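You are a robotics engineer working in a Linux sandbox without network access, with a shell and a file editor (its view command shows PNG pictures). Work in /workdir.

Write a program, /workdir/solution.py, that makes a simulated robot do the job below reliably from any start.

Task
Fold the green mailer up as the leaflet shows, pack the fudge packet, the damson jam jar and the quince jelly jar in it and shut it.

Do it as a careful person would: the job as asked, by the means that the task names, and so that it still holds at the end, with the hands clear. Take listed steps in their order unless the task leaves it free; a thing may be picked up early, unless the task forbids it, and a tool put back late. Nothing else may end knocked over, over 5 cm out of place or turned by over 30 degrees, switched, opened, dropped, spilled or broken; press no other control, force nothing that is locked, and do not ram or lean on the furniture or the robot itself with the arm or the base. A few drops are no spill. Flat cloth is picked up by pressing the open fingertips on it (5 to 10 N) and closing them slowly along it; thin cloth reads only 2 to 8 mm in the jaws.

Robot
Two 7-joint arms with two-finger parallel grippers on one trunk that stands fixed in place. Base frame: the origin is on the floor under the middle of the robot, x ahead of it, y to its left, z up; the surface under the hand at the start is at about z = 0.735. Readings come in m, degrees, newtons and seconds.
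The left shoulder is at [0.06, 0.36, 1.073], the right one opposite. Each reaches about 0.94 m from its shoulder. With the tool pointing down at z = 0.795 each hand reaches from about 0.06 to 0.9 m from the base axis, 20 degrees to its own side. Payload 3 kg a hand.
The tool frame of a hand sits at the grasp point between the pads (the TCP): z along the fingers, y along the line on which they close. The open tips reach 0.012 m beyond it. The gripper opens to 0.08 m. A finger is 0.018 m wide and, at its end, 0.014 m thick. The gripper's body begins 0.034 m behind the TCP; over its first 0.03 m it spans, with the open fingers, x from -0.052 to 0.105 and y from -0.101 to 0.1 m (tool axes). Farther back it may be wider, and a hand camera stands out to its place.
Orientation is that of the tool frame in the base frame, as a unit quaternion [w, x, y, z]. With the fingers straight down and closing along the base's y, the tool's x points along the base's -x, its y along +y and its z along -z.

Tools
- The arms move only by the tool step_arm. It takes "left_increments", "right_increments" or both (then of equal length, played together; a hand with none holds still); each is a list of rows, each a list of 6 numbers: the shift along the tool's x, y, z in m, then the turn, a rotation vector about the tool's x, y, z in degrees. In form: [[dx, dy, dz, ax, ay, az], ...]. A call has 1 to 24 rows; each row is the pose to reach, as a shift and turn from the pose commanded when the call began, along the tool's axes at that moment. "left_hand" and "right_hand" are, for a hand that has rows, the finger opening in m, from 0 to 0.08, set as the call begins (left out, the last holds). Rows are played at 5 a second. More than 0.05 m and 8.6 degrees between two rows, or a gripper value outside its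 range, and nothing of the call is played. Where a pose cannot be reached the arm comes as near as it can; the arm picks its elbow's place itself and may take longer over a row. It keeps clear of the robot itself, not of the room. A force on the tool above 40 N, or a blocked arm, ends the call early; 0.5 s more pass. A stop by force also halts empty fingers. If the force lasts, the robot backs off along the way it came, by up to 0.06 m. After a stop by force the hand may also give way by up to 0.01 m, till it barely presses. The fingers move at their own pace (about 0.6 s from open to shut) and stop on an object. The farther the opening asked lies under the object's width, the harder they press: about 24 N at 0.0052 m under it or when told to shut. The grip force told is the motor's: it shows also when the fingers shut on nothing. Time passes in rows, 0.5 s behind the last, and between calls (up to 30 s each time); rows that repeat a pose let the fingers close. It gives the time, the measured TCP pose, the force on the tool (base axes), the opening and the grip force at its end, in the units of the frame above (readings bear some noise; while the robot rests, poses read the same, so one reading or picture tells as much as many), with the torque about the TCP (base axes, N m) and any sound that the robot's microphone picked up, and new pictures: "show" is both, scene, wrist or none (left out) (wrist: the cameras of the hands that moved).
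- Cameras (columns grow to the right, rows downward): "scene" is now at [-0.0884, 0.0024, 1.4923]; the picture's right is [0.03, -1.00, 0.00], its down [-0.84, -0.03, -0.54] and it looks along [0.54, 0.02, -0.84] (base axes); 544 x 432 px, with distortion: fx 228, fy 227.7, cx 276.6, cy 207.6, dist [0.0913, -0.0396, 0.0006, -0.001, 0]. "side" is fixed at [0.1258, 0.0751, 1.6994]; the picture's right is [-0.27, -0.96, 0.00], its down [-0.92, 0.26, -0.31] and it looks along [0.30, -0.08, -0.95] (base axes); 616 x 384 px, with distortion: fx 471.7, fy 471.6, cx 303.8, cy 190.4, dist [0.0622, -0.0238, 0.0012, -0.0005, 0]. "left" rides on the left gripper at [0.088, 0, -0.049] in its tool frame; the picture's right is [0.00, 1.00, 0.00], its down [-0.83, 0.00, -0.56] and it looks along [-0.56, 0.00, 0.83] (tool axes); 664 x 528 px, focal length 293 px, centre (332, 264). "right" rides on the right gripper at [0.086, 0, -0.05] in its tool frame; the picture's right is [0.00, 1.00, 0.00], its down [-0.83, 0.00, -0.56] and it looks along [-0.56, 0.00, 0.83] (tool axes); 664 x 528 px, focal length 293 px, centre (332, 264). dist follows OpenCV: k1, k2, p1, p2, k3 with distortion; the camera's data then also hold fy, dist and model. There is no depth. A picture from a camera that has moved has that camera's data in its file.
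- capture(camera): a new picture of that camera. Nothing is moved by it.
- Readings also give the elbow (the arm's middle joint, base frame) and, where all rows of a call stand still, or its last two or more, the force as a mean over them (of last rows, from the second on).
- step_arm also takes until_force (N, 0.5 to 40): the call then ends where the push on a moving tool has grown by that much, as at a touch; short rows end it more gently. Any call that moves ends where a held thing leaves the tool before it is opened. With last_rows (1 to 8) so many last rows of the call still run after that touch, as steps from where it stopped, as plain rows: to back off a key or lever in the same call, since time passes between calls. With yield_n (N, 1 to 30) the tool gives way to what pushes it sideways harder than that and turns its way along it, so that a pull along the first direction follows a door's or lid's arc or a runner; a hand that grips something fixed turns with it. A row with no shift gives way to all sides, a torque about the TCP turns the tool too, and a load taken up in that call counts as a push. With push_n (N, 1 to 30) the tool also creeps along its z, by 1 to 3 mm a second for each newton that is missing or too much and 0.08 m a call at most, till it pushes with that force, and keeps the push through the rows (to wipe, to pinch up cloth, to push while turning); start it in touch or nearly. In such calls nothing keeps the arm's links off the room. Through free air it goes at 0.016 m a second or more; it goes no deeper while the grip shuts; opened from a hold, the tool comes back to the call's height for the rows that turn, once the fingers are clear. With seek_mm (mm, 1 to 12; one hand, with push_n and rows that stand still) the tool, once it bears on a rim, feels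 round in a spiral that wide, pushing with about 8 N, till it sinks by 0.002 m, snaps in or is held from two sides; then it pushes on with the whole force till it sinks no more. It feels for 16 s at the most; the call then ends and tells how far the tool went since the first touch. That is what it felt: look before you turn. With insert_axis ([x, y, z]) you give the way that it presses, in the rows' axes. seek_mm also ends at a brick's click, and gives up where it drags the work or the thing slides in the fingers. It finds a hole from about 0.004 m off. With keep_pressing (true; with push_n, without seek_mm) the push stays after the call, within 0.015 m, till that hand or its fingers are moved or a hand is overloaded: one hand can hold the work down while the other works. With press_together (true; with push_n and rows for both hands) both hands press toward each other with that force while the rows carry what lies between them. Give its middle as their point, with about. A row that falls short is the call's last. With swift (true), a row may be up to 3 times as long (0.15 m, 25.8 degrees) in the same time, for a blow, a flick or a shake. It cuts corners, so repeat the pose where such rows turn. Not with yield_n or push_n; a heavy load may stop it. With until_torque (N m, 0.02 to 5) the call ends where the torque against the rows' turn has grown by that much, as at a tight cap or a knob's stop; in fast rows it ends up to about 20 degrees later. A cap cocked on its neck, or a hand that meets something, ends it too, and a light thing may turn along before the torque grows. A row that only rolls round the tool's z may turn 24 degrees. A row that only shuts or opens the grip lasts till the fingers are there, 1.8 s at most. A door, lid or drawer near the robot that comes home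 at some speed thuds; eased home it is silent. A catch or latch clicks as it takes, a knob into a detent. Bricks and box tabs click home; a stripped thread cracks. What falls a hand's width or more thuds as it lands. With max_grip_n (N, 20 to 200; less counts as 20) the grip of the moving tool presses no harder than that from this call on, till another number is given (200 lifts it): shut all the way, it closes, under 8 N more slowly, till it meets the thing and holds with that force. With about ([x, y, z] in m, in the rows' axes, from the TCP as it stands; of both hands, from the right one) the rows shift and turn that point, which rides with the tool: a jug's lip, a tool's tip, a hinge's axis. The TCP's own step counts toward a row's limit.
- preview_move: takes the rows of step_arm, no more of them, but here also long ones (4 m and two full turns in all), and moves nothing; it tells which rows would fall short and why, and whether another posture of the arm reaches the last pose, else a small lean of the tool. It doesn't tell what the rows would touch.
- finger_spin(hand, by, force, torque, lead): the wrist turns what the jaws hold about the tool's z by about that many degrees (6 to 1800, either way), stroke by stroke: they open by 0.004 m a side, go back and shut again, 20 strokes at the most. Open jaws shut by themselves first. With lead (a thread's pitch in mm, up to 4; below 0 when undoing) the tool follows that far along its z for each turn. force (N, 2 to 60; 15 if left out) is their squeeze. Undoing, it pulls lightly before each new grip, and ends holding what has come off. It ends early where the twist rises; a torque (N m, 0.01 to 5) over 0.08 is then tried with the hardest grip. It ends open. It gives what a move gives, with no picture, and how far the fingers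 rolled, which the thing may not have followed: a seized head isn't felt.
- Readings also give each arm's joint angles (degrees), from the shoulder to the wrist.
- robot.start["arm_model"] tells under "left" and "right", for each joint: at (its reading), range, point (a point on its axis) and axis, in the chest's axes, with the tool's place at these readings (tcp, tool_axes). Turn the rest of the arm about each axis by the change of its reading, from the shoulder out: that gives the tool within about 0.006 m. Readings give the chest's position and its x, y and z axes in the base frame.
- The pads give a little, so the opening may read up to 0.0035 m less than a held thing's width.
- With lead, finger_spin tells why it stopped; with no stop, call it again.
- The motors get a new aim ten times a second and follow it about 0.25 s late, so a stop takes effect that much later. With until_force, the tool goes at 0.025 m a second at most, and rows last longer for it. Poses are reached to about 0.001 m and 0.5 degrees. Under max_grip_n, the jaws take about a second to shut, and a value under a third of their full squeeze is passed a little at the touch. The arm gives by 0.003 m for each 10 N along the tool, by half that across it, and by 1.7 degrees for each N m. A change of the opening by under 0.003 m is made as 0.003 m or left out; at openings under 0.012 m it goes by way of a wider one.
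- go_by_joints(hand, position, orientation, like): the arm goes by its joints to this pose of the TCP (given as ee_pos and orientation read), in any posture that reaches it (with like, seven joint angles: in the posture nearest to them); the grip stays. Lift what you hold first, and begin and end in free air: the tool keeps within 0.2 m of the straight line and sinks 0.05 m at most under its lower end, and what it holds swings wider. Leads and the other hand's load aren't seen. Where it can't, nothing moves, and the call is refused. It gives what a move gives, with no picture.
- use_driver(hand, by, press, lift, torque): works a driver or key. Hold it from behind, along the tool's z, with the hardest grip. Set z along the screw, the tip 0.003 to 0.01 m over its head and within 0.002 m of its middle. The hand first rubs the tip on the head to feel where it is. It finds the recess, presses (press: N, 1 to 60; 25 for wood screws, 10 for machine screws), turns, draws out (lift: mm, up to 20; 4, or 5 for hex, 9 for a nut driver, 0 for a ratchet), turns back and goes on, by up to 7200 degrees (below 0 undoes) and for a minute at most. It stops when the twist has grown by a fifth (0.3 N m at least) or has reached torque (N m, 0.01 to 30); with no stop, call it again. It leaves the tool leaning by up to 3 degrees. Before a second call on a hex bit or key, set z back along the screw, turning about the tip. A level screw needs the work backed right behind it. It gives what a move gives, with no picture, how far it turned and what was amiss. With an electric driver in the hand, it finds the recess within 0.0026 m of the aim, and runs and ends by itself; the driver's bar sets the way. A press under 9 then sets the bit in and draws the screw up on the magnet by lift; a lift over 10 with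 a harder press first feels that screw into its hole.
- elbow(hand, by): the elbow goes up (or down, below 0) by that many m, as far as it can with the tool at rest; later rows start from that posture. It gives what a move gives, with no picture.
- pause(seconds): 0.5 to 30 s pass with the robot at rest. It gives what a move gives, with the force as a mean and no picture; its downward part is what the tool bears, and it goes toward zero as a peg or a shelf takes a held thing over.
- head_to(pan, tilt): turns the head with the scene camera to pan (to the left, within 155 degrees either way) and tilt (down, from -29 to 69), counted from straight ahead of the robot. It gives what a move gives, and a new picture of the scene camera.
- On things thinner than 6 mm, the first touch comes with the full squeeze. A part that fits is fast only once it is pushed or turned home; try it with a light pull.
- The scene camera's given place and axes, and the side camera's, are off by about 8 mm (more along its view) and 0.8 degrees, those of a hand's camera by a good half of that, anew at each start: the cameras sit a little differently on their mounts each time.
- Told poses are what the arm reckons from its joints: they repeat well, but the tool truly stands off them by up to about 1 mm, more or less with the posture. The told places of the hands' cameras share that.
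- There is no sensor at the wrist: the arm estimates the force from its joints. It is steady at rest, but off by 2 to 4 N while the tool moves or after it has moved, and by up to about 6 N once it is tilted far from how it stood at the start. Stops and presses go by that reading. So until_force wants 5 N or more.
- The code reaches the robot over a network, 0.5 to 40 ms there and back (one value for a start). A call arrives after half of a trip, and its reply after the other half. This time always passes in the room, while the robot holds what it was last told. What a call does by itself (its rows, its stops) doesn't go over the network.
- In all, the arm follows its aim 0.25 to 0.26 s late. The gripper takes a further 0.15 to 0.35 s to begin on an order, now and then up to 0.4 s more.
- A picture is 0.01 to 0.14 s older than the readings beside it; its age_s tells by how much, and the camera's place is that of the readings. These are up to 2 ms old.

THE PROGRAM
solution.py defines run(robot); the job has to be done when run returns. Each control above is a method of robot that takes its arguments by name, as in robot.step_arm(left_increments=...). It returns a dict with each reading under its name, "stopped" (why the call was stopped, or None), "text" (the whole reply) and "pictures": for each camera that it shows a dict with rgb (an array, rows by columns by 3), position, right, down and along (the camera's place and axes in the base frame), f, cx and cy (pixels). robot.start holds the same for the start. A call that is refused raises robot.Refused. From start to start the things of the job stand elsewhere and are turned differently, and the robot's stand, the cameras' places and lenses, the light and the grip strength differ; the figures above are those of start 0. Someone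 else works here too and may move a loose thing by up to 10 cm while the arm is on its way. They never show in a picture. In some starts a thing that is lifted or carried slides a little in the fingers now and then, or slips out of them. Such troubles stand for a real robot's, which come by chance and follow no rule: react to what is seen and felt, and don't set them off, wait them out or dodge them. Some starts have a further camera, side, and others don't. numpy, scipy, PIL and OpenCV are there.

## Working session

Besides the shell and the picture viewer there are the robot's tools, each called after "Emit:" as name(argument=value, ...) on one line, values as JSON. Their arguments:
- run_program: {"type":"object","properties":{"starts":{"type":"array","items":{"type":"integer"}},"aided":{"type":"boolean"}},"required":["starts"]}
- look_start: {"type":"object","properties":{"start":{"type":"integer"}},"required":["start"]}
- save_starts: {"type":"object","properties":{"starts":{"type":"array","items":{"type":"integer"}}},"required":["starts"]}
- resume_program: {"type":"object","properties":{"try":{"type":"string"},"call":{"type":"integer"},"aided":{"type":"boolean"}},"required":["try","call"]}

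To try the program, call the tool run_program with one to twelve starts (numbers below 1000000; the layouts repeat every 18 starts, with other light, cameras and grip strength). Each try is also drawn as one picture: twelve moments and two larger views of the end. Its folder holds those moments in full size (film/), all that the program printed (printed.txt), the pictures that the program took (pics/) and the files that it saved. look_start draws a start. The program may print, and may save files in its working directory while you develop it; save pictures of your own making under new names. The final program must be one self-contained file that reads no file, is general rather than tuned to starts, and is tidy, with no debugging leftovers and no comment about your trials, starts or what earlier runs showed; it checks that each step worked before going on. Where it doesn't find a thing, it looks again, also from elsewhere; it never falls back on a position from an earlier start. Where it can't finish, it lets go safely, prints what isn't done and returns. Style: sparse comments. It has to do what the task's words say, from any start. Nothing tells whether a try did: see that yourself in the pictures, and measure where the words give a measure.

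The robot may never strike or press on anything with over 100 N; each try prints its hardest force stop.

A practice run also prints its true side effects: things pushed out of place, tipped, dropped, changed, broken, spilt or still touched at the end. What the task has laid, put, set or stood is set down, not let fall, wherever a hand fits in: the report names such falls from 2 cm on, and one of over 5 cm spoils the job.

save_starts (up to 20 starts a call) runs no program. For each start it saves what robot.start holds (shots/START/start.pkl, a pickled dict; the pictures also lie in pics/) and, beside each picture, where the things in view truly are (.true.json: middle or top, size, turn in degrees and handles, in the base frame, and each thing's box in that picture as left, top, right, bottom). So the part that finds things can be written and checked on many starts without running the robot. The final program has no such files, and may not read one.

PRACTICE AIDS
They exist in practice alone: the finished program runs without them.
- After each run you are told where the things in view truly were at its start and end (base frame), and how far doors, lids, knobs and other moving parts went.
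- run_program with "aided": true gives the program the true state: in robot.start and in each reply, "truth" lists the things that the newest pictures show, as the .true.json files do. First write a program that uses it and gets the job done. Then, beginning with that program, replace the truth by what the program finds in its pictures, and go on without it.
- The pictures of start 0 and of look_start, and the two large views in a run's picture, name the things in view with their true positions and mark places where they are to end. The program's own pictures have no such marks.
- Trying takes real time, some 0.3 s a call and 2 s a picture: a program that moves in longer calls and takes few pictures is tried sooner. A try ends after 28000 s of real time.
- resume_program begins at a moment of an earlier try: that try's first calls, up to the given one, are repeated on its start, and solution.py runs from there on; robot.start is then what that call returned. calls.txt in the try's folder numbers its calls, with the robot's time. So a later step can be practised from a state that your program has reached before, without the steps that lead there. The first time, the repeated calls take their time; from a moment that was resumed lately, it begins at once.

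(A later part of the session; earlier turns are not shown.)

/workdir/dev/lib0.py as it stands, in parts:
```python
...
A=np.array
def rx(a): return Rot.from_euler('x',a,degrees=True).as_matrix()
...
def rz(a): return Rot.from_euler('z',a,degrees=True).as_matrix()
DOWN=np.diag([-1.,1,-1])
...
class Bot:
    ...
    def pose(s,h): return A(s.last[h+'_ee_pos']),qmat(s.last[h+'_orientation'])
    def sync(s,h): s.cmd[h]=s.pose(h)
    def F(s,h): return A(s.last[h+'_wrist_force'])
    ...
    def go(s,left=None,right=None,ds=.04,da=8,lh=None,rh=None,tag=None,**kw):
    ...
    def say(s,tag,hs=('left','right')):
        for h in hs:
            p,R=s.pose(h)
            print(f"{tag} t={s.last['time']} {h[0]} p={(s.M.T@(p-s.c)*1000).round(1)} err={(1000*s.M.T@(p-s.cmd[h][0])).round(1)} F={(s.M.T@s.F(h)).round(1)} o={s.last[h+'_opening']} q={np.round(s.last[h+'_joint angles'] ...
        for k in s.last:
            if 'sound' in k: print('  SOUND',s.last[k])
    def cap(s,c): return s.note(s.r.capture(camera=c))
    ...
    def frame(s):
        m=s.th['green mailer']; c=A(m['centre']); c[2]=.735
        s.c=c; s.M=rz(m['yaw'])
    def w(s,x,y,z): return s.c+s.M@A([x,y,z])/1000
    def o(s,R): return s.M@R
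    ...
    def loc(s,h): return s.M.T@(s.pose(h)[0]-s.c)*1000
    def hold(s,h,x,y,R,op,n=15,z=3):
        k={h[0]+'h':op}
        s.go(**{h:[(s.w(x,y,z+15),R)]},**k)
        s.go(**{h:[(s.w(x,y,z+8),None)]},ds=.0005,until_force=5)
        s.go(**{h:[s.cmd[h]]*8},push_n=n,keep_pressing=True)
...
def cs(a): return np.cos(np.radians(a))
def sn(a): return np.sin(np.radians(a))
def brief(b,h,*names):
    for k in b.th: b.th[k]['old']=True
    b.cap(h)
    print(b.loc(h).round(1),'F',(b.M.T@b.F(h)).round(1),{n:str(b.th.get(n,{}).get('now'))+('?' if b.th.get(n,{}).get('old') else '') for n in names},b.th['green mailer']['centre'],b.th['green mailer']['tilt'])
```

```bash
cd /workdir; ls; ls dev runs; cat dev/lib0.py; cat dev/e7.py; cat dev/mk.sh dev/last.sh
```

```text
dev
pics
runs
shots
solution.py
start0
dev:
e1.py
e2.py
e3.py
e4.py
e5.py
e6.py
e7.py
kin.py
last.sh
lib0.py
mk.sh
rect.py
top.py

runs:
002_start2
003_start2
004_start2
005_start2
006_start2
007_start2
008_start2
009_start2
010_start2
011_start2
012_start2
013_start13
014_start13
015_start8
016_start8
017_start13
import numpy as np, cv2, pickle
from scipy.spatial.transform import Rotation as Rot, Slerp
A=np.array
def rx(a): return Rot.from_euler('x',a,degrees=True).as_matrix()
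def ry(a): return Rot.from_euler('y',a,degrees=True).as_matrix()
def rz(a): return Rot.from_euler('z',a,degrees=True).as_matrix()
DOWN=np.diag([-1.,1,-1])
def qmat(q): return Rot.from_quat([q[1],q[2],q[3],q[0]]).as_matrix()
def matq(R):
    q=Rot.from_matrix(R).as_quat(); return [float(q[3]),*map(float,q[:3])]
class Bot:
    def __init__(s,robot):
        s.r=robot; s.last=robot.start; s.cmd={}; s.th={}
        s.note(robot.start)
        for h in('left','right'): s.sync(h)
    def note(s,o):
        if 'left_ee_pos' in o: s.last=o
        t=o.get('truth')
        if t:
            if isinstance(t,dict): t=t.get('things',t)
            for x in t: s.th[x['name'].replace('green mailer ','')]=x
        return o
    def pose(s,h): return A(s.last[h+'_ee_pos']),qmat(s.last[h+'_orientation'])
    def sync(s,h): s.cmd[h]=s.pose(h)
    def F(s,h): return A(s.last[h+'_wrist_force'])
    def path(s,h,pts,ds,da):
        p,R=s.cmd[h]; out=[]
        for q,Q in pts:
            q=A(q,float); Q=R if Q is None else Q
            rv=Rot.from_matrix(R.T@Q).as_rotvec()
            n=max(1,int(np.ceil(max(np.linalg.norm(q-p)/ds,np.degrees(np.linalg.norm(rv))/da)-1e-9)))
            for i in range(1,n+1): out.append((p+(q-p)*i/n,R@Rot.from_rotvec(rv*i/n).as_matrix()))
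            p,R=q,Q
        return out
    def go(s,left=None,right=None,ds=.04,da=8,lh=None,rh=None,tag=None,**kw):
        P={h:s.path(h,v,ds,da) for h,v in(('left',left),('right',right)) if v is not None}
        n=max(map(len,P.values()))
        for h in P: P[h]+=[P[h][-1]]*(n-len(P[h]))
        for i in range(0,n,24):
            a=dict(kw)
            if i+24<n: a.pop('show',None)
            for h in P:
                p,R=s.cmd[h]
                a[h+'_increments']=[[*map(float,R.T@(q-p)),*map(float,Rot.from_matrix(R.T@Q).as_rotvec(degrees=True))] for q,Q in P[h][i:i+24]]
            if lh is not None and i==0: a['left_hand']=lh
            if rh is not None and i==0: a['right_hand']=rh
            o=s.note(s.r.step_arm(**a))
            for h in P: s.cmd[h]=P[h][i:i+24][-1]
            ex=[l for l in o['text'].split('\n') if not l.startswith(('time','left_','right_','chest','head','left joints','right joints','stops so','truth','stopped in'))]
            if ex: print('  MSG',' | '.join(ex)[:400])
            if o['stopped']:
                ('as was asked' in o['stopped']) or print('STOP',o['stopped'][:120])
                for h in P: s.sync(h)
                break
        if tag is not None: s.say(tag,P)
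        return o
    def say(s,tag,hs=('left','right')):
        for h in hs:
            p,R=s.pose(h)
            print(f"{tag} t={s.last['time']} {h[0]} p={(s.M.T@(p-s.c)*1000).round(1)} err={(1000*s.M.T@(p-s.cmd[h][0])).round(1)} F={(s.M.T@s.F(h)).round(1)} o={s.last[h+'_opening']} q={np.round(s.last[h+'_joint angles']).astype(int)}")
        for k in s.last:
            if 'sound' in k: print('  SOUND',s.last[k])
    def cap(s,c): return s.note(s.r.capture(camera=c))
    def ang(s):
        print('   ANG',{k:v['now'] for k,v in s.th.items() if 'now' in v and abs(v['now'])>.5}, 'base',[s.th['green mailer'][k] for k in('centre','yaw','tilt')])
    def frame(s):
        m=s.th['green mailer']; c=A(m['centre']); c[2]=.735
        s.c=c; s.M=rz(m['yaw'])
    def w(s,x,y,z): return s.c+s.M@A([x,y,z])/1000
    def o(s,R): return s.M@R
    def look(s,*cams):
        for k in s.th:
            if 'now' in s.th[k]: s.th[k]['old']=True
        for c in cams or ('side',): s.cap(c)
        print('   ANG',{k:(str(v['now'])+('?' if v.get('old') else '')) for k,v in s.th.items() if 'now' in v and abs(v['now'])>.5}, 'base',[s.th['green mailer'][k] for k in('centre','yaw','tilt')])
    def loc(s,h): return s.M.T@(s.pose(h)[0]-s.c)*1000
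    def hold(s,h,x,y,R,op,n=15,z=3):
        k={h[0]+'h':op}
        s.go(**{h:[(s.w(x,y,z+15),R)]},**k)
        s.go(**{h:[(s.w(x,y,z+8),None)]},ds=.0005,until_force=5)
        s.go(**{h:[s.cmd[h]]*8},push_n=n,keep_pressing=True)
    def off(s,h,up=.03):
        s.sync(h); s.go(**{h:[(s.cmd[h][0]+[0,0,up],None)]}); s.sync(h)
def cs(a): return np.cos(np.radians(a))
def sn(a): return np.sin(np.radians(a))
def brief(b,h,*names):
    for k in b.th: b.th[k]['old']=True
    b.cap(h)
    print(b.loc(h).round(1),'F',(b.M.T@b.F(h)).round(1),{n:str(b.th.get(n,{}).get('now'))+('?' if b.th.get(n,{}).get('old') else '') for n in names},b.th['green mailer']['centre'],b.th['green mailer']['tilt'])
def run(robot):
    b=Bot(robot); b.frame()
    D=rz(-90)@DOWN
    b.go(left=[(b.w(30,30,150),b.o(rx(-25)@D))],right=[(b.w(30,-125,150),b.o(D)),(b.w(30,-125,17),None)],lh=0.0,rh=0)
    b.hold('left',30,35,None,.0,25,z=6); b.say('hold',['left'])
    b.go(right=[(b.w(30,-125,8),None)],ds=.0005,until_force=5,tag='table')
    z0=b.loc('right')[2]-12.3
    def at(R,E,x,y,z): return (b.w(x,y,z+z0)-b.o(R)@A(E)/1000,b.o(R))
    Ex=(9,0,12.3) if (D@A([1,0,0]))[1]>0 else (-9,0,12.3)
    Ey=(0,14,12.3)
    Ec=(Ex[0],14,12.3)
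    V=[('fast',D,Ex,0,0,3),('corot',D,Ex,1,0,1),('over',rx(-12)@D,Ex,0,0,1),('ramp',rx(5)@D,Ex,0,1.6,1),('corner',rz(45)@D,None,0,0,1),('outer',DOWN,Ey,0,0,1)]
    for name,R,E,co,h,st in V:
        if E is None: E=max([(sx*9,sy*14,12.3) for sx in(1,-1) for sy in(1,-1)],key=lambda e:(R@A(e))[1])
        b.go(right=[at(R,E,30,-120,15),at(R,E,30,-116,h+1)]); b.sync('right')
        b.go(right=[at(R,E,30,-113,h-.5),at(R,E,30,-108,h-1)],ds=.001)
        out=[name,'start',(b.M.T@(b.pose('right')[0]+b.pose('right')[1]@A(E)/1000-b.c)*1000).round(1),(b.M.T@b.F('right')).round(1)]
        for a0,a1 in((0,3),(3,6),(6,9),(9,15)):
            b.go(right=[at(rx(-a*co)@R,E,30,-49-59*cs(a),h-1+63*sn(a)) for a in np.arange(a0+st,a1+.1,st)])
            f=b.M.T@b.F('right'); out+=[a1,f[1:].round(1)]
            if f[1]>-2.5: break
        print(*out); brief(b,'left','front wall')
        b.go(right=[at(R,E,30,-125,20)],ds=.004); brief(b,'left','front wall')
#!/bin/bash
cd /workdir/dev; cat "$@" > ../solution.py
#!/bin/bash
d=$(ls -d /workdir/runs/* | tail -1); echo $d; cat $d/printed.txt
```

View /workdir/start0/pics/000_side.png

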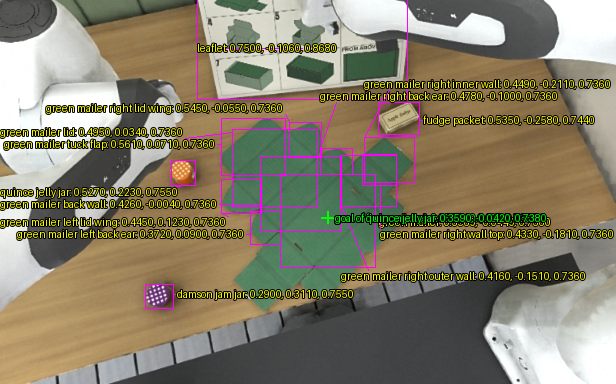

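```bash
cd /workdir; for e in e3 e4; do echo "== $e"; cat dev/$e.py; done; echo; cat runs/010_start2/printed.txt | cut -c1-220 | head -60; cat dev/kin.py
```

```text
== e3
def run(robot):
    b=Bot(robot); b.frame()
    D=rz(90)@DOWN
    b.go(left=[(b.w(0,150,150),b.o(D)),(b.w(0,150,18),None)],right=[(b.w(30,-125,150),b.o(D)),(b.w(30,-125,17),None)],lh=0.08,rh=0)
    b.go(left=[(b.w(0,150,10),None)],ds=.0005,until_force=5)
    b.go(left=[b.cmd['left']]*8,push_n=15,keep_pressing=True,tag='hold')
    b.go(right=[(b.w(30,-125,8),None)],ds=.0005,until_force=5,tag='table')
    b.say('hold',['left'])
    z=(b.pose('right')[0][2]-.735)*1000
    b.go(right=[(b.w(30,-122,z+.3),None)],tag='near')
    for y in (-120,-119,-118,-117,-116): b.go(right=[(b.w(30,y,z+.3),None)],ds=.0005,tag='touch')
    b.say('hold',['left'])
    b.go(right=[(b.w(30,-116,z+2),None)],ds=.0005,tag='lift'); b.look('right')
    b.go(right=[(b.w(30,-116,z+5),None)],ds=.0005,tag='lift'); b.look('right')
    b.go(right=[(b.w(30,-114,z+15),None)],ds=.001,tag='lift'); b.look('right','side')
    b.say('hold',['left'])
    b.sync('left'); p=b.cmd['left'][0]
    b.go(left=[(p+[0,0,.02],None)],tag='off')
== e4
def run(robot):
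    b=Bot(robot); b.frame()
    D=rz(-90)@DOWN
    b.go(left=[(b.w(30,70,150),b.o(rx(-20)@D))],right=[(b.w(-30,-125,150),b.o(D)),(b.w(-30,-125,17),None)],lh=0.05,rh=0)
    b.hold('left',0,68,None,.05,25,z=5); b.say('hold',['left'])
    b.go(right=[(b.w(-30,-125,8),None)],ds=.0005,until_force=5,tag='table')
    z=b.loc('right')[2]
    b.go(right=[(b.w(-30,-116,z+.3),None)],ds=.0007,tag='touch')
    P=lambda a,r=156:(b.w(-30,49-9-r*cs(a),z+.3+161*sn(a)),None)
    for a0,a1 in((0,2),(2,4),(4,6),(6,9),(9,12),(12,16),(16,20),(20,30)):
        b.go(right=[P(a) for a in np.linspace(a0,a1,9)[1:]]+[P(a1)]*2); print(a1,(1000*(b.pose('right')[0]-b.cmd['right'][0])).round(1),end=' ');brief(b,'left','front wall','back wall')
    b.go(right=[P(30,185)],ds=.003);brief(b,'left','front wall','back wall')
    b.note(robot.pause(seconds=10));brief(b,'left','front wall','back wall')

hold t=11.1 l p=[30.4 30.3 17.6] err=[ 0.1 -0.1 -0.4] F=[-5.4  1.7 26.9] o=0.0 q=[  24   46   15  101    7   53 -144]
table t=14.2 r p=[  30.1 -125.8   12.5] err=[0. 0. 0.] F=[-1.3  0.6  1.2] o=0.0 q=[ 36  25   8 147 -24   8  62]
touch t=17.4 r p=[  30.  -120.3   12.3] err=[ 0.  -3.3 -0.5] F=[ 0.6 -7.2  1.8] o=0.0 q=[ 34  26   9 146 -24   9  60]
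[  30.  -120.3   12.7] F [-0.4 -6.8  0.2] {'front wall': '0.3'} [0.464, -0.002, 0.736] 0
[  30.1 -120.3   14. ] F [-1.4 -6.7 -0.3] {'front wall': '1.4'} [0.464, -0.002, 0.736] 0
[  30.4 -120.1   15.1] F [-1.2 -6.9  0. ] {'front wall': '2.5'} [0.464, -0.002, 0.736] 0
[  30.1 -120.1   16. ] F [-2.3 -5.9 -0.4] {'front wall': '3.2'} [0.464, -0.002, 0.736] 0
[  30.5 -120.    17.5] F [-1.4 -5.7 -0.1] {'front wall': '3.4'} [0.465, -0.002, 0.736] 0
[  30.5 -117.2   22.1] F [0.8 0.6 0.7] {'front wall': '1.0'} [0.465, -0.003, 0.736] 0
[  30.3 -124.    21.1] F [-0.2  1.6  1. ] {'front wall': '1.0'} [0.465, -0.003, 0.736] 0
touch t=27.7 r p=[  30.5 -118.9   12.4] err=[ 0.5 -4.9 -0.4] F=[ -0.4 -11.8   3.3] o=0.0 q=[ 34  26   9 146 -24  10  60]
[  30.5 -118.9   12.5] F [ -1.3 -11.4   0.8] {'front wall': '0.4'} [0.466, -0.003, 0.736] 0
[  30.4 -118.6   13.2] F [ -1.4 -10.9  -0.2] {'front wall': '1.2'} [0.466, -0.003, 0.736] 0
[  30.6 -118.5   14. ] F [ -1.4 -10.8  -0.1] {'front wall': '1.8'} [0.466, -0.003, 0.736] 0
[  30.6 -118.3   14.9] F [ -1.9 -10.8   0. ] {'front wall': '2.6'} [0.466, -0.003, 0.736] 0
[  30.6 -118.3   16.7] F [ -1.5 -10.9   0.2] {'front wall': '4.4'} [0.466, -0.003, 0.736] 0
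[  30.7 -113.4   22. ] F [-0.5  0.5  0.4] {'front wall': '0.8'} [0.466, -0.003, 0.736] 0
[  30.4 -123.9   21.4] F [-1.1  0.9  0.9] {'front wall': '0.8'} [0.466, -0.003, 0.736] 0
import numpy as np,pickle
from lib0 import *
ST=pickle.load(open('/workdir/shots/0/start.pkl','rb'))
LO=A([-164,-99,-164,6,-164,-33,-209.]);HI=A([164,99,164,174,164,179,119.])
def rot(ax,a):
    K=A([[0,-ax[2],ax[1]],[ax[2],0,-ax[0]],[-ax[1],ax[0],0]]); return np.eye(3)+np.sin(a)*K+(1-np.cos(a))*K@K
MOD={h:{k:A(v,float) for k,v in ST['arm_model'][h].items()} for h in('left','right')}
def fk(h,q,full=False):
    m=MOD[h]; R=np.eye(3); t=A([0,0,1.073]); P=[];X=[]
    for i in range(7):
        ax=m['axis'][i]/np.linalg.norm(m['axis'][i]); p=R@m['point'][i]+t; a=R@ax; P.append(p);X.append(a)
        Q=rot(a,np.radians(q[i]-m['at'][i])); R=Q@R; t=Q@(t-p)+p
    p=R@m['tcp']+t; T=R@m['tool_axes'].T
    return (p,T,A(P),A(X)) if full else (p,T)
def ik(h,p,R,q0,it=60,q3=None):
    q=A(q0,float)
    for _ in range(it):
        c,T,P,X=fk(h,q,True)
        e=np.r_[p-c,.3*Rot.from_matrix(R@T.T).as_rotvec()]
        J=np.vstack([np.cross(X,c-P).T,.3*X.T])
        if q3 is not None: J[:,2]=0; q[2]=q3
        if np.linalg.norm(e)<2e-4: break
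        d=np.degrees(J.T@np.linalg.solve(J@J.T+1e-4*np.eye(6),e)); d*=min(1,15/np.abs(d).max())
        q=np.clip(q+d,LO,HI)
    return q,np.linalg.norm(e)
if __name__=='__main__':
    for h,q in(('right',[36,25,8,147,-24,8,62]),('right',[-10,-80,127,150,93,34,-138]),('left',[24,46,15,101,7,53,-144])):
        p,T,P,X=fk(h,q,True); print(p.round(3),T.round(2).tolist(),P.round(3).tolist())
```

```bash
cd /workdir/dev; python3 - <<'E'
s=open('lib0.py').read()
s=s.replace("""            if o['stopped']:
""","""            if 'as far as the arm can' in o['text'] or 'out of reach' in o['text']:
                for h in P: s.sync(h)
                raise RuntimeError('short row')
            if o['stopped']:
""")
open('lib0.py','w').write(s)
E
cat > e8.py <<'E'
def run(robot):
    b=Bot(robot); b.frame()
    D=rz(-90)@DOWN
    b.go(left=[(b.w(30,70,150),b.o(rx(-20)@D))],right=[(b.w(-30,-125,150),b.o(D)),(b.w(-30,-125,17),None)],lh=0.05,rh=0)
    b.hold('left',0,68,None,.05,30,z=5); b.say('hold',['left'])
    b.go(right=[(b.w(-30,-125,8),None)],ds=.0005,until_force=5,tag='table')
    z0=b.loc('right')[2]-12.3
    def at(R,E,x,y,z): return (b.w(x,y,z+z0)-b.o(R)@A(E)/1000,b.o(R))
    Ex=(9,0,12.3) if (D@A([1,0,0]))[1]>0 else (-9,0,12.3)
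    V=[('slow10',D,Ex,0,0,.5,4,0),('slow20',D,Ex,0,0,.5,8,0),('fast',D,Ex,0,0,4,5,0),('corot',D,Ex,1,0,1,5,0),('outer',DOWN,(0,14,12.3),0,0,1,5,0),('pad',rx(4)@DOWN,(0,-40,12.3),0,0.8,1,6,.08)]
    for name,R,E,co,h,st,pre,op in V:
        b.go(right=[at(R,E,-30,-120,25)],rh=op)
        b.go(right=[at(R,E,-30,-117,h+3),at(R,E,-30,-116,h+1)],ds=.004)
        b.go(right=[at(R,E,-30,-113,h-.5),at(R,E,-30,-112+pre,h-1)],ds=.001)
        def tip(): return (b.M.T@(b.pose('right')[0]+b.pose('right')[1]@A(E)/1000-b.c)*1000-[0,0,z0]).round(1)[1:]
        print(name,'start',tip(),(b.M.T@b.F('right')).round(1)[1:])
        for a0,a1 in(((0,3),(3,5),(5,7),(7,10),(10,15)) if st<4 else ((0,16),)):
            b.go(right=[at(rx(-a*co)@R,E,-30,-49-(63-pre)*cs(a),h-1+63*sn(a)) for a in np.arange(a0+st,a1+.1,st)])
            f=b.M.T@b.F('right'); b.cap('left'); print('  ',a1,tip(),f[1:].round(1),b.th['front wall']['now'])
            if f[1]>-2.5: break
        b.go(right=[at(R,E,-30,-125,20)],ds=.004); brief(b,'left','front wall')
E
./mk.sh lib0.py e8.py
```

```text
(no output)
```

Emit:
run_program(starts=[13], aided=true)

```text
start 13: the program ran to its end; ended at 94 s after 87 calls; force stops 0; side effects: treat box back is still touched; picture: runs/018_start13/film.png
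truly, at the start (base frame, m): green mailer middle [0.506, -0.042, 0.736], turned 88.0 degrees; fudge packet middle [0.384, -0.267, 0.744], turned -131.0 degrees; green mailer inside top [0.502, -0.042, 0.738], turned 88.0 degrees; damson jam jar middle [0.414, 0.221, 0.755], turned -154.0 degrees; quince jelly jar middle [0.655, 0.285, 0.755], turned -75.0 degrees; green mailer left wall top middle [0.5, -0.2, 0.736], turned to -0.0 degrees (shut 90.0, open 0.0); green mailer left outer wall middle [0.501, -0.165, 0.736], turned to -0.0 degrees (shut 90.0, open 0.0); green mailer left inner wall middle [0.499, -0.234, 0.736], turned to -0.0 degrees (shut 90.0, open 0.0); green mailer left front ear middle [0.581, -0.154, 0.736], turned to -0.0 degrees (shut 90.0, open 0.0); green mailer right inner wall middle [0.513, 0.149, 0.736], turned to -0.0 degrees (shut 90.0, open 0.0); green mailer left back ear middle [0.423, -0.148, 0.736], turned to 0.0 degrees (shut 90.0, open 0.0); green mailer right wall top middle [0.512, 0.115, 0.736], turned to -0.0 degrees (shut 90.0, open 0.0); green mailer front wall middle [0.586, -0.045, 0.736], turned to 0.0 degrees (shut 90.0, open 0.0); green mailer right outer wall middle [0.51, 0.08, 0.736], turned to -0.0 degrees (shut 90.0, open 0.0); green mailer back wall middle [0.425, -0.04, 0.736], turned to -0.0 degrees (shut 90.0, open 0.0); green mailer left lid wing middle [0.343, -0.139, 0.736], turned to 0.0 degrees (shut 90.0, open 0.0)
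truly, at the end (base frame, m): green mailer middle [0.507, -0.046, 0.737], turned 87.0 degrees; fudge packet middle [0.384, -0.267, 0.744], turned -131.0 degrees; green mailer inside top [0.503, -0.045, 0.738], turned 87.0 degrees; damson jam jar middle [0.414, 0.221, 0.755], turned -154.0 degrees; quince jelly jar middle [0.655, 0.285, 0.755], turned -75.0 degrees; green mailer back wall middle [0.427, -0.042, 0.736], turned to -0.0 degrees (shut 90.0, open 0.0); green mailer front wall middle [0.587, -0.05, 0.737], turned to 0.9 degrees (shut 90.0, open 0.0); green mailer left front ear middle [0.581, -0.158, 0.737], turned to -0.0 degrees (shut 90.0, open 0.0); green mailer lid middle [0.348, -0.038, 0.736], turned to 0.0 degrees (shut 90.0, open 0.0); green mailer left back ear middle [0.423, -0.15, 0.737], turned to 0.0 degrees (shut 90.0, open 0.0); green mailer right back ear middle [0.434, 0.067, 0.737], turned to 0.1 degrees (shut 90.0, open 0.0); green mailer left outer wall middle [0.501, -0.168, 0.737], turned to 0.6 degrees (shut 90.0, open 0.0); green mailer left lid wing middle [0.343, -0.14, 0.737], turned to 0.0 degrees (shut 90.0, open 0.0); green mailer right lid wing middle [0.354, 0.065, 0.737], turned to 0.0 degrees (shut 90.0, open 0.0); green mailer right front ear middle [0.592, 0.059, 0.737], turned to -0.0 degrees (shut 90.0, open 0.0); green mailer right outer wall middle [0.514, 0.077, 0.737], turned to 0.6 degrees (shut 90.0, open 0.0)
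truly, parts that move: green mailer left wall top turns from 90 (shut) to 0 (open) degrees: -0 at the start, -0 to -0 on the way, -0 at the end; green mailer left outer wall turns from 90 (shut) to 0 (open) degrees: -0 at the start, -0 to 1.2 on the way, 0.6 at the end; green mailer left inner wall turns from 90 (shut) to 0 (open) degrees: -0 at the start, -0 to -0 on the way, -0 at the end; green mailer left front ear turns from 90 (shut) to 0 (open) degrees: -0 at the start, -0 to -0 on the way, -0 at the end; green mailer right inner wall turns from 90 (shut) to 0 (open) degrees: -0 at the start, -0 to -0 on the way, -0 at the end; green mailer left back ear turns from 90 (shut) to 0 (open) degrees: 0 at the start, 0 to 0 on the way, 0 at the end; green mailer right wall top turns from 90 (shut) to 0 (open) degrees: -0 at the start, -0 to -0 on the way, -0 at the end; green mailer front wall turns from 90 (shut) to 0 (open) degrees: 0 at the start, 0 to 6.8 on the way, 0.9 at the end
hold t=8.6 l p=[-1.  66.7 17. ] err=[-0.7 -1.5 -0.4] F=[ 7.   9.8 27.5] o=0.05 q=[ 34  35   9 124 -74  18 109]
table t=12.2 r p=[ -30.  -124.6   12.5] err=[0. 0. 0.] F=[-1.2 -0.2  1.1] o=0.0 q=[ 18  45   8 104 -12  31  36]
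slow10 start [-112.9    0.5] [-11.6  -0.7]
   3 [-112.8    3.3] [-11.6  -1.3] 0.0
   5 [-112.5    5.9] [-11.8  -0.9] 0.3
   7 [-112.4    7.9] [-11.6  -0.7] 0.6
   10 [-112.2   12.4] [-12.7   0.3] 1.5
   15 [-111.5   17.5] [-13.4   0.6] 2.8
[-1.3 66.4 17. ] F [ 6.   9.1 27.6] {'front wall': '0.9'} [0.507, -0.044, 0.737] 0
slow20 start [-112.3    1.9] [-17.1   0. ]
   3 [-112.1    5.2] [-18.   0.] 0.9
   5 [-111.9    7.4] [-15.4  -0.8] 0.9
   7 [-111.9    8.9] [-15.7  -0.6] 1.2
   10 [-111.    13.1] [-16.4   0.3] 2.2
   15 [-110.4   18.7] [-17.6   1.5] 4.7
[-1.9 67.1 17. ] F [ 5.2  9.6 27.3] {'front wall': '0.8'} [0.507, -0.045, 0.737] 0
fast start [-112.5    1.5] [-12.8   0. ]
   16 [-110.6   18.3] [-13.4   0. ] 3.0
[-2.1 66.9 17. ] F [ 4.9  9.3 27.7] {'front wall': '0.8'} [0.507, -0.045, 0.737] 0
corot start [-112.5    1.7] [-12.5  -1. ]
   3 [-112.6    4.5] [-13.   -0.6] 0.8
   5 [-112.3    6.9] [-13.9  -0.3] 1.4
   7 [-112.3    8.6] [-13.7  -0.3] 2.4
   10 [-112.2   12.7] [-12.6   0.1] 4.0
   15 [-111.4   18.1] [-16.1   1.2] 6.8
[-2.3 66.8 17. ] F [ 5.   9.3 29.7] {'front wall': '0.6'} [0.507, -0.045, 0.737] 0
outer start [-1.118e+02 -1.000e-01] [-12.1   1. ]
   3 [-111.4    2.8] [-9.2 -0.4] 0.6
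   5 [-111.5    5. ] [-9.2 -0.3] 0.6
   7 [-111.4    7.6] [-11.2   0.2] 0.8
   10 [-111.2   10.6] [-11.6   0. ] 1.8
   15 [-109.2   15.5] [-9.1  0. ] 2.1
[-2.3 66.3 17. ] F [ 4.3  8.7 29.2] {'front wall': '1.0'} [0.507, -0.045, 0.737] 0
pad start [-112.5    2.2] [-13.6  -0.6]
   3 [-112.     4.5] [-13.7  -0.4] 1.0
   5 [-112.2    6.7] [-13.9  -0.4] 1.0
   7 [-112.1    9.2] [-14.3  -0.1] 1.0
   10 [-111.9   12.5] [-13.9   0.4] 1.3
   15 [-111.2   18.4] [-16.3   0.4] 3.0
[-2.5 66.3 17. ] F [ 3.7  8.3 29.1] {'front wall': '0.9'} [0.507, -0.046, 0.737] 0
```

```bash
cd /workdir; cat runs/014_start13/printed.txt | cut -c1-220; cat runs/013_start13/printed.txt | cut -c1-220 | head -30
```

```text
hold t=8.6 l p=[-0.8 67.  17.1] err=[-0.6 -1.2 -0.3] F=[ 6.2  9.3 22.9] o=0.05 q=[ 34  35   9 124 -74  18 109]
table t=11.6 r p=[ -29.9 -124.7   12.7] err=[0. 0. 0.] F=[-0.6 -0.3 -0.5] o=0.0 q=[ 18  45   8 104 -12  31  36]
touch t=14.7 r p=[ -30.4 -120.9   15. ] err=[-0.4 -4.9  2. ] F=[  0.3 -12.1  -0.6] o=0.0 q=[ 18  44   8 106 -12  30  37]
2 [ 4.7 -0.8  1.7] [-1.  67.1 17.1] F [ 6.5  9.8 23.3] {'front wall': '0.6', 'back wall': '2.5'} [0.507, -0.044, 0.739] 2
4 [ 4.9 -0.9  1.2] [-1.  67.1 17.1] F [ 6.4  9.7 23.3] {'front wall': '1.5', 'back wall': '4.1'} [0.506, -0.044, 0.74] 4
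6 [-0.1  0.3 -0.7] [-1.1 67.  17.1] F [ 5.9  9.  22.6] {'front wall': '1.1', 'back wall': '-0.0'} [0.507, -0.044, 0.737] 0
9 [ 0.1  0.1 -0.8] [-1.2 66.9 17.1] F [ 6.   7.2 22.4] {'front wall': '1.1', 'back wall': '-0.0'} [0.507, -0.044, 0.737] 0
12 [ 0.   0.2 -0.7] [-1.2 66.9 17.1] F [ 5.7  7.  22.4] {'front wall': '1.1', 'back wall': '-0.0'} [0.507, -0.044, 0.737] 0
16 [-0.  -0.1 -0.6] [-1.2 66.8 17.1] F [ 5.5  7.  22.4] {'front wall': '1.1', 'back wall': '-0.0'} [0.507, -0.044, 0.737] 0
20 [-0.3  0.3 -0.3] [-1.3 66.8 17.1] F [ 6.3  7.6 24.8] {'front wall': '1.1', 'back wall': '-0.0'} [0.507, -0.044, 0.737] 0
30 [ 0.1  0.5 -0.2] [-1.3 66.7 17.1] F [ 6.1  7.2 24.6] {'front wall': '1.1', 'back wall': '-0.0'} [0.507, -0.044, 0.737] 0
[-1.3 66.7 17.1] F [ 5.8  6.9 24.3] {'front wall': '1.1', 'back wall': '-0.0'} [0.507, -0.044, 0.737] 0
[-1.5 66.7 17. ] F [ 5.8  6.8 24.4] {'front wall': '1.1', 'back wall': '-0.0'} [0.507, -0.044, 0.737] 0
touch t=6.3 r p=[ 29.8 -84.4  15. ] err=[0. 0. 0.] F=[-0.3 -0.1  1.2] o=0.062 q=[ 21  45  12 105 -15  33 -45]
press t=8.4 r p=[ 30.1 -84.9  14.2] err=[ 0.3 -0.5 -0.8] F=[-4.   3.5 15.5] o=0.0625 q=[ 21  45  12 104 -15  34 -46]
[0.12, 0.52, 0.11]
0.06 [0.17, 0.48, 0.02] 1.9 [ 30.6 -84.9  14.2] F [-3.4  3.5 15.3] {'front wall': '0.0'} [0.507, -0.042, 0.737] 0
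0.0578 [0.12, 0.39, -0.08] 6.6 [ 30.6 -84.5  14.7] F [-2.   3.8 15.1] {'front wall': '0.0'} [0.508, -0.042, 0.737] 0
0.0536 [0.01, 0.45, -0.08] 3.1 [ 30.7 -85.4  14.4] F [-1.9  1.6 16.2] {'front wall': '0.0'} [0.506, -0.042, 0.737] 0
0.0512 [0.03, 0.34, -0.07] 6.0 [ 30.8 -85.9  14.5] F [-2.   2.2 16.2] {'front wall': '0.0'} [0.506, -0.042, 0.737] 0
0.0497 [0.07, 0.37, -0.14] 0.2 [ 30.8 -84.8  15.9] F [-1.3  0.7 13.7] {'front wall': '0.0'} [0.506, -0.042, 0.737] 0
0.0498 [0.04, 0.53, -0.14] 1.0 [ 30.5 -84.3  16.6] F [-1.8  1.4 15. ] {'front wall': '0.0'} [0.506, -0.042, 0.737] 0
0.0497 [0.16, 0.6, -0.2] 0.2 [ 30.6 -83.9  17.7] F [-3.2  0.4 16.2] {'front wall': '0.0'} [0.506, -0.042, 0.737] 0
0.0495 [0.27, 0.6, -0.08] 0.0 [ 30.5 -82.6  19.8] F [-4.   0.5 14.9] {'front wall': '0.0'} [0.506, -0.042, 0.737] 0
0.0493 [0.22, 0.67, -0.15] 0.1 [ 30.4 -81.   22.7] F [-2.8  0.4 15.9] {'front wall': '0.0'} [0.506, -0.042, 0.737] 0
0.0491 [0.11, 0.57, -0.07] 0.1 [ 30.4 -78.9  25.4] F [-3.3  1.1 16. ] {'front wall': '0.0'} [0.506, -0.042, 0.737] 0
0.0486 [0.21, 0.47, -0.19] 0.1 [ 30.5 -75.   29.5] F [-3.5  1.5 17.8] {'front wall': '0.0'} [0.506, -0.042, 0.737] 0
0.0482 [0.13, 0.41, -0.09] 0.0 [ 30.5 -71.5  32.5] F [-3.   0.2 19.2] {'front wall': '0.0'} [0.506, -0.042, 0.737] 0
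[ 30.1 -64.2  34.9] F [-0.4 -0.3  3.7] {'front wall': '0.0'} [0.499, -0.042, 0.737] 0
[ 29.5 -63.9  83.2] F [-0.5  0.2 -0.1] {'front wall': '0.1'} [0.488, -0.042, 0.737] 0
```

View /workdir/runs/018_start13/film.png

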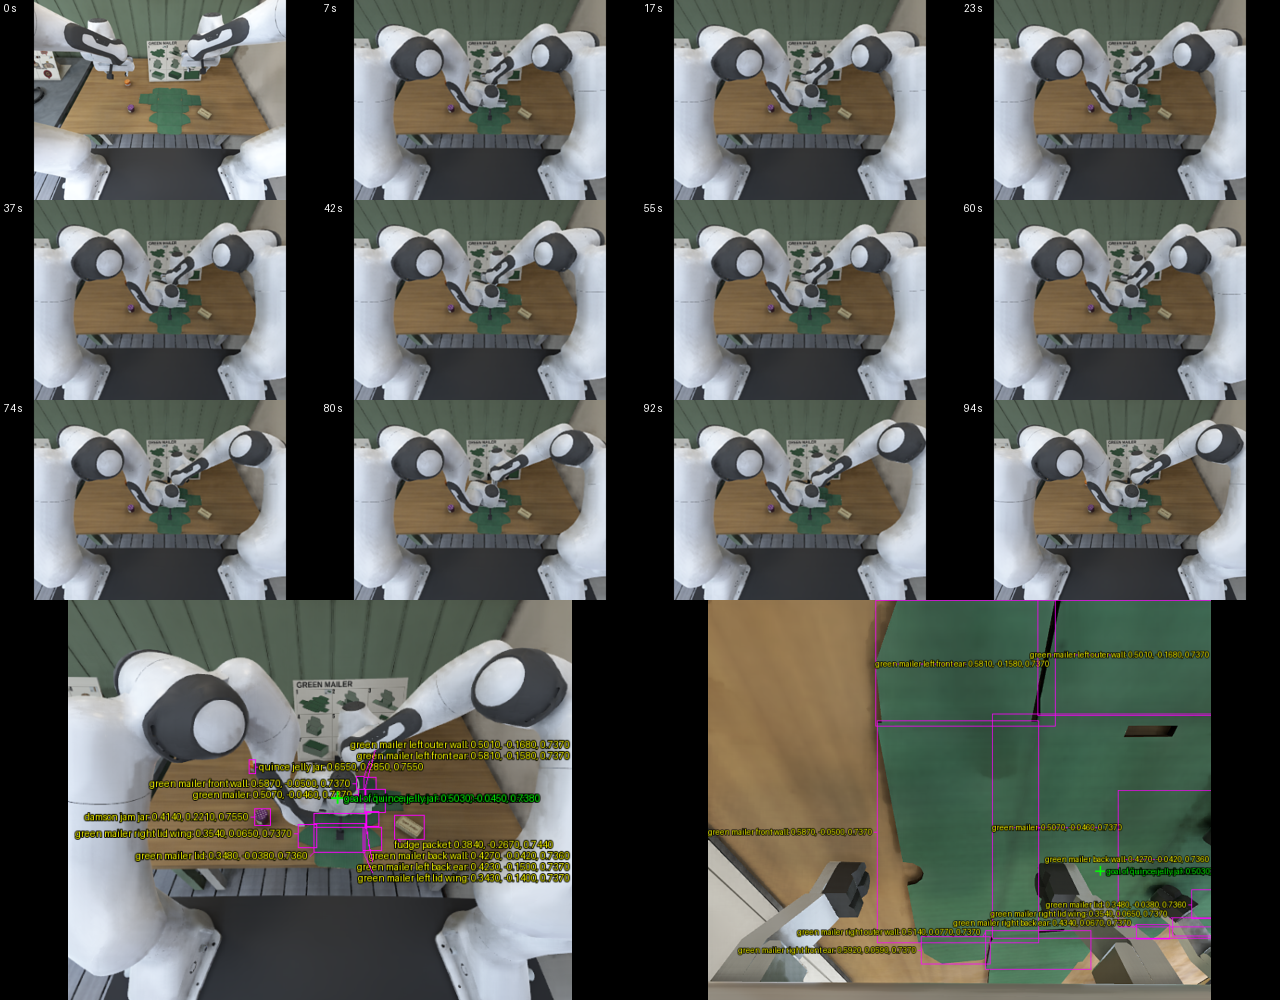

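```bash
cd /workdir/dev; cat > e8.py <<'E'
def run(robot):
    b=Bot(robot); b.frame()
    D=rz(-90)@DOWN
    b.go(left=[(b.w(30,70,150),b.o(rx(-20)@D))],right=[(b.w(-30,-125,150),b.o(D)),(b.w(-30,-125,17),None)],lh=0.05,rh=0)
    b.hold('left',-10,36,None,.05,30,z=5); b.say('hold',['left'])
    b.go(right=[(b.w(-30,-125,8),None)],ds=.0005,until_force=5,tag='table')
    z0=b.loc('right')[2]-12.3
    def at(R,E,x,y,z): return (b.w(x,y,z+z0)-b.o(R)@A(E)/1000,b.o(R))
    Ex=(9,0,12.3) if (D@A([1,0,0]))[1]>0 else (-9,0,12.3)
    V=[('slow',D,Ex,0,0,1,5,0),('fast',D,Ex,0,0,5,5,0),('corot',D,Ex,1,0,1,5,0),('ramp',D,Ex,-1,0,1,5,0),('pad',rx(4)@DOWN,(0,-40,12.3),0,0.8,1,6,.08)]
    for name,R,E,co,h,st,pre,op in V:
        b.go(right=[at(R,E,-30,-120,35)],rh=op)
        b.go(right=[at(R,E,-30,-117,h+3),at(R,E,-30,-116,h+1)],ds=.004)
        b.go(right=[at(R,E,-30,-113,h-.2),at(R,E,-30,-112+pre,h-3)],ds=.001)
        def tip(): return (b.M.T@(b.pose('right')[0]+b.pose('right')[1]@A(E)/1000-b.c)*1000-[0,0,z0]).round(1)[1:]
        print(name,'start',tip(),(b.M.T@b.F('right')).round(1)[1:])
        for a0,a1 in(((0,4),(4,7),(7,10),(10,15),(15,20),(20,30),(30,45)) if st<4 else ((0,30),)):
            b.go(right=[at(rx(-a*co)@R,E,-30,-49-(63-pre)*cs(a),h-2.5+(63-pre)*sn(a)) for a in np.arange(a0+st,a1+.1,st)])
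            f=b.M.T@b.F('right'); b.cap('left'); print('  ',a1,tip(),f[1:].round(1),b.th['front wall']['now'],b.th['green mailer']['tilt'])
            if f[1]>-2.5: break
        b.go(right=[at(R,E,-30,-125,30)],ds=.004); brief(b,'left','front wall')
        if b.th['front wall']['now']>5: break
E
./mk.sh lib0.py e8.py
```

```text
(no output)
```

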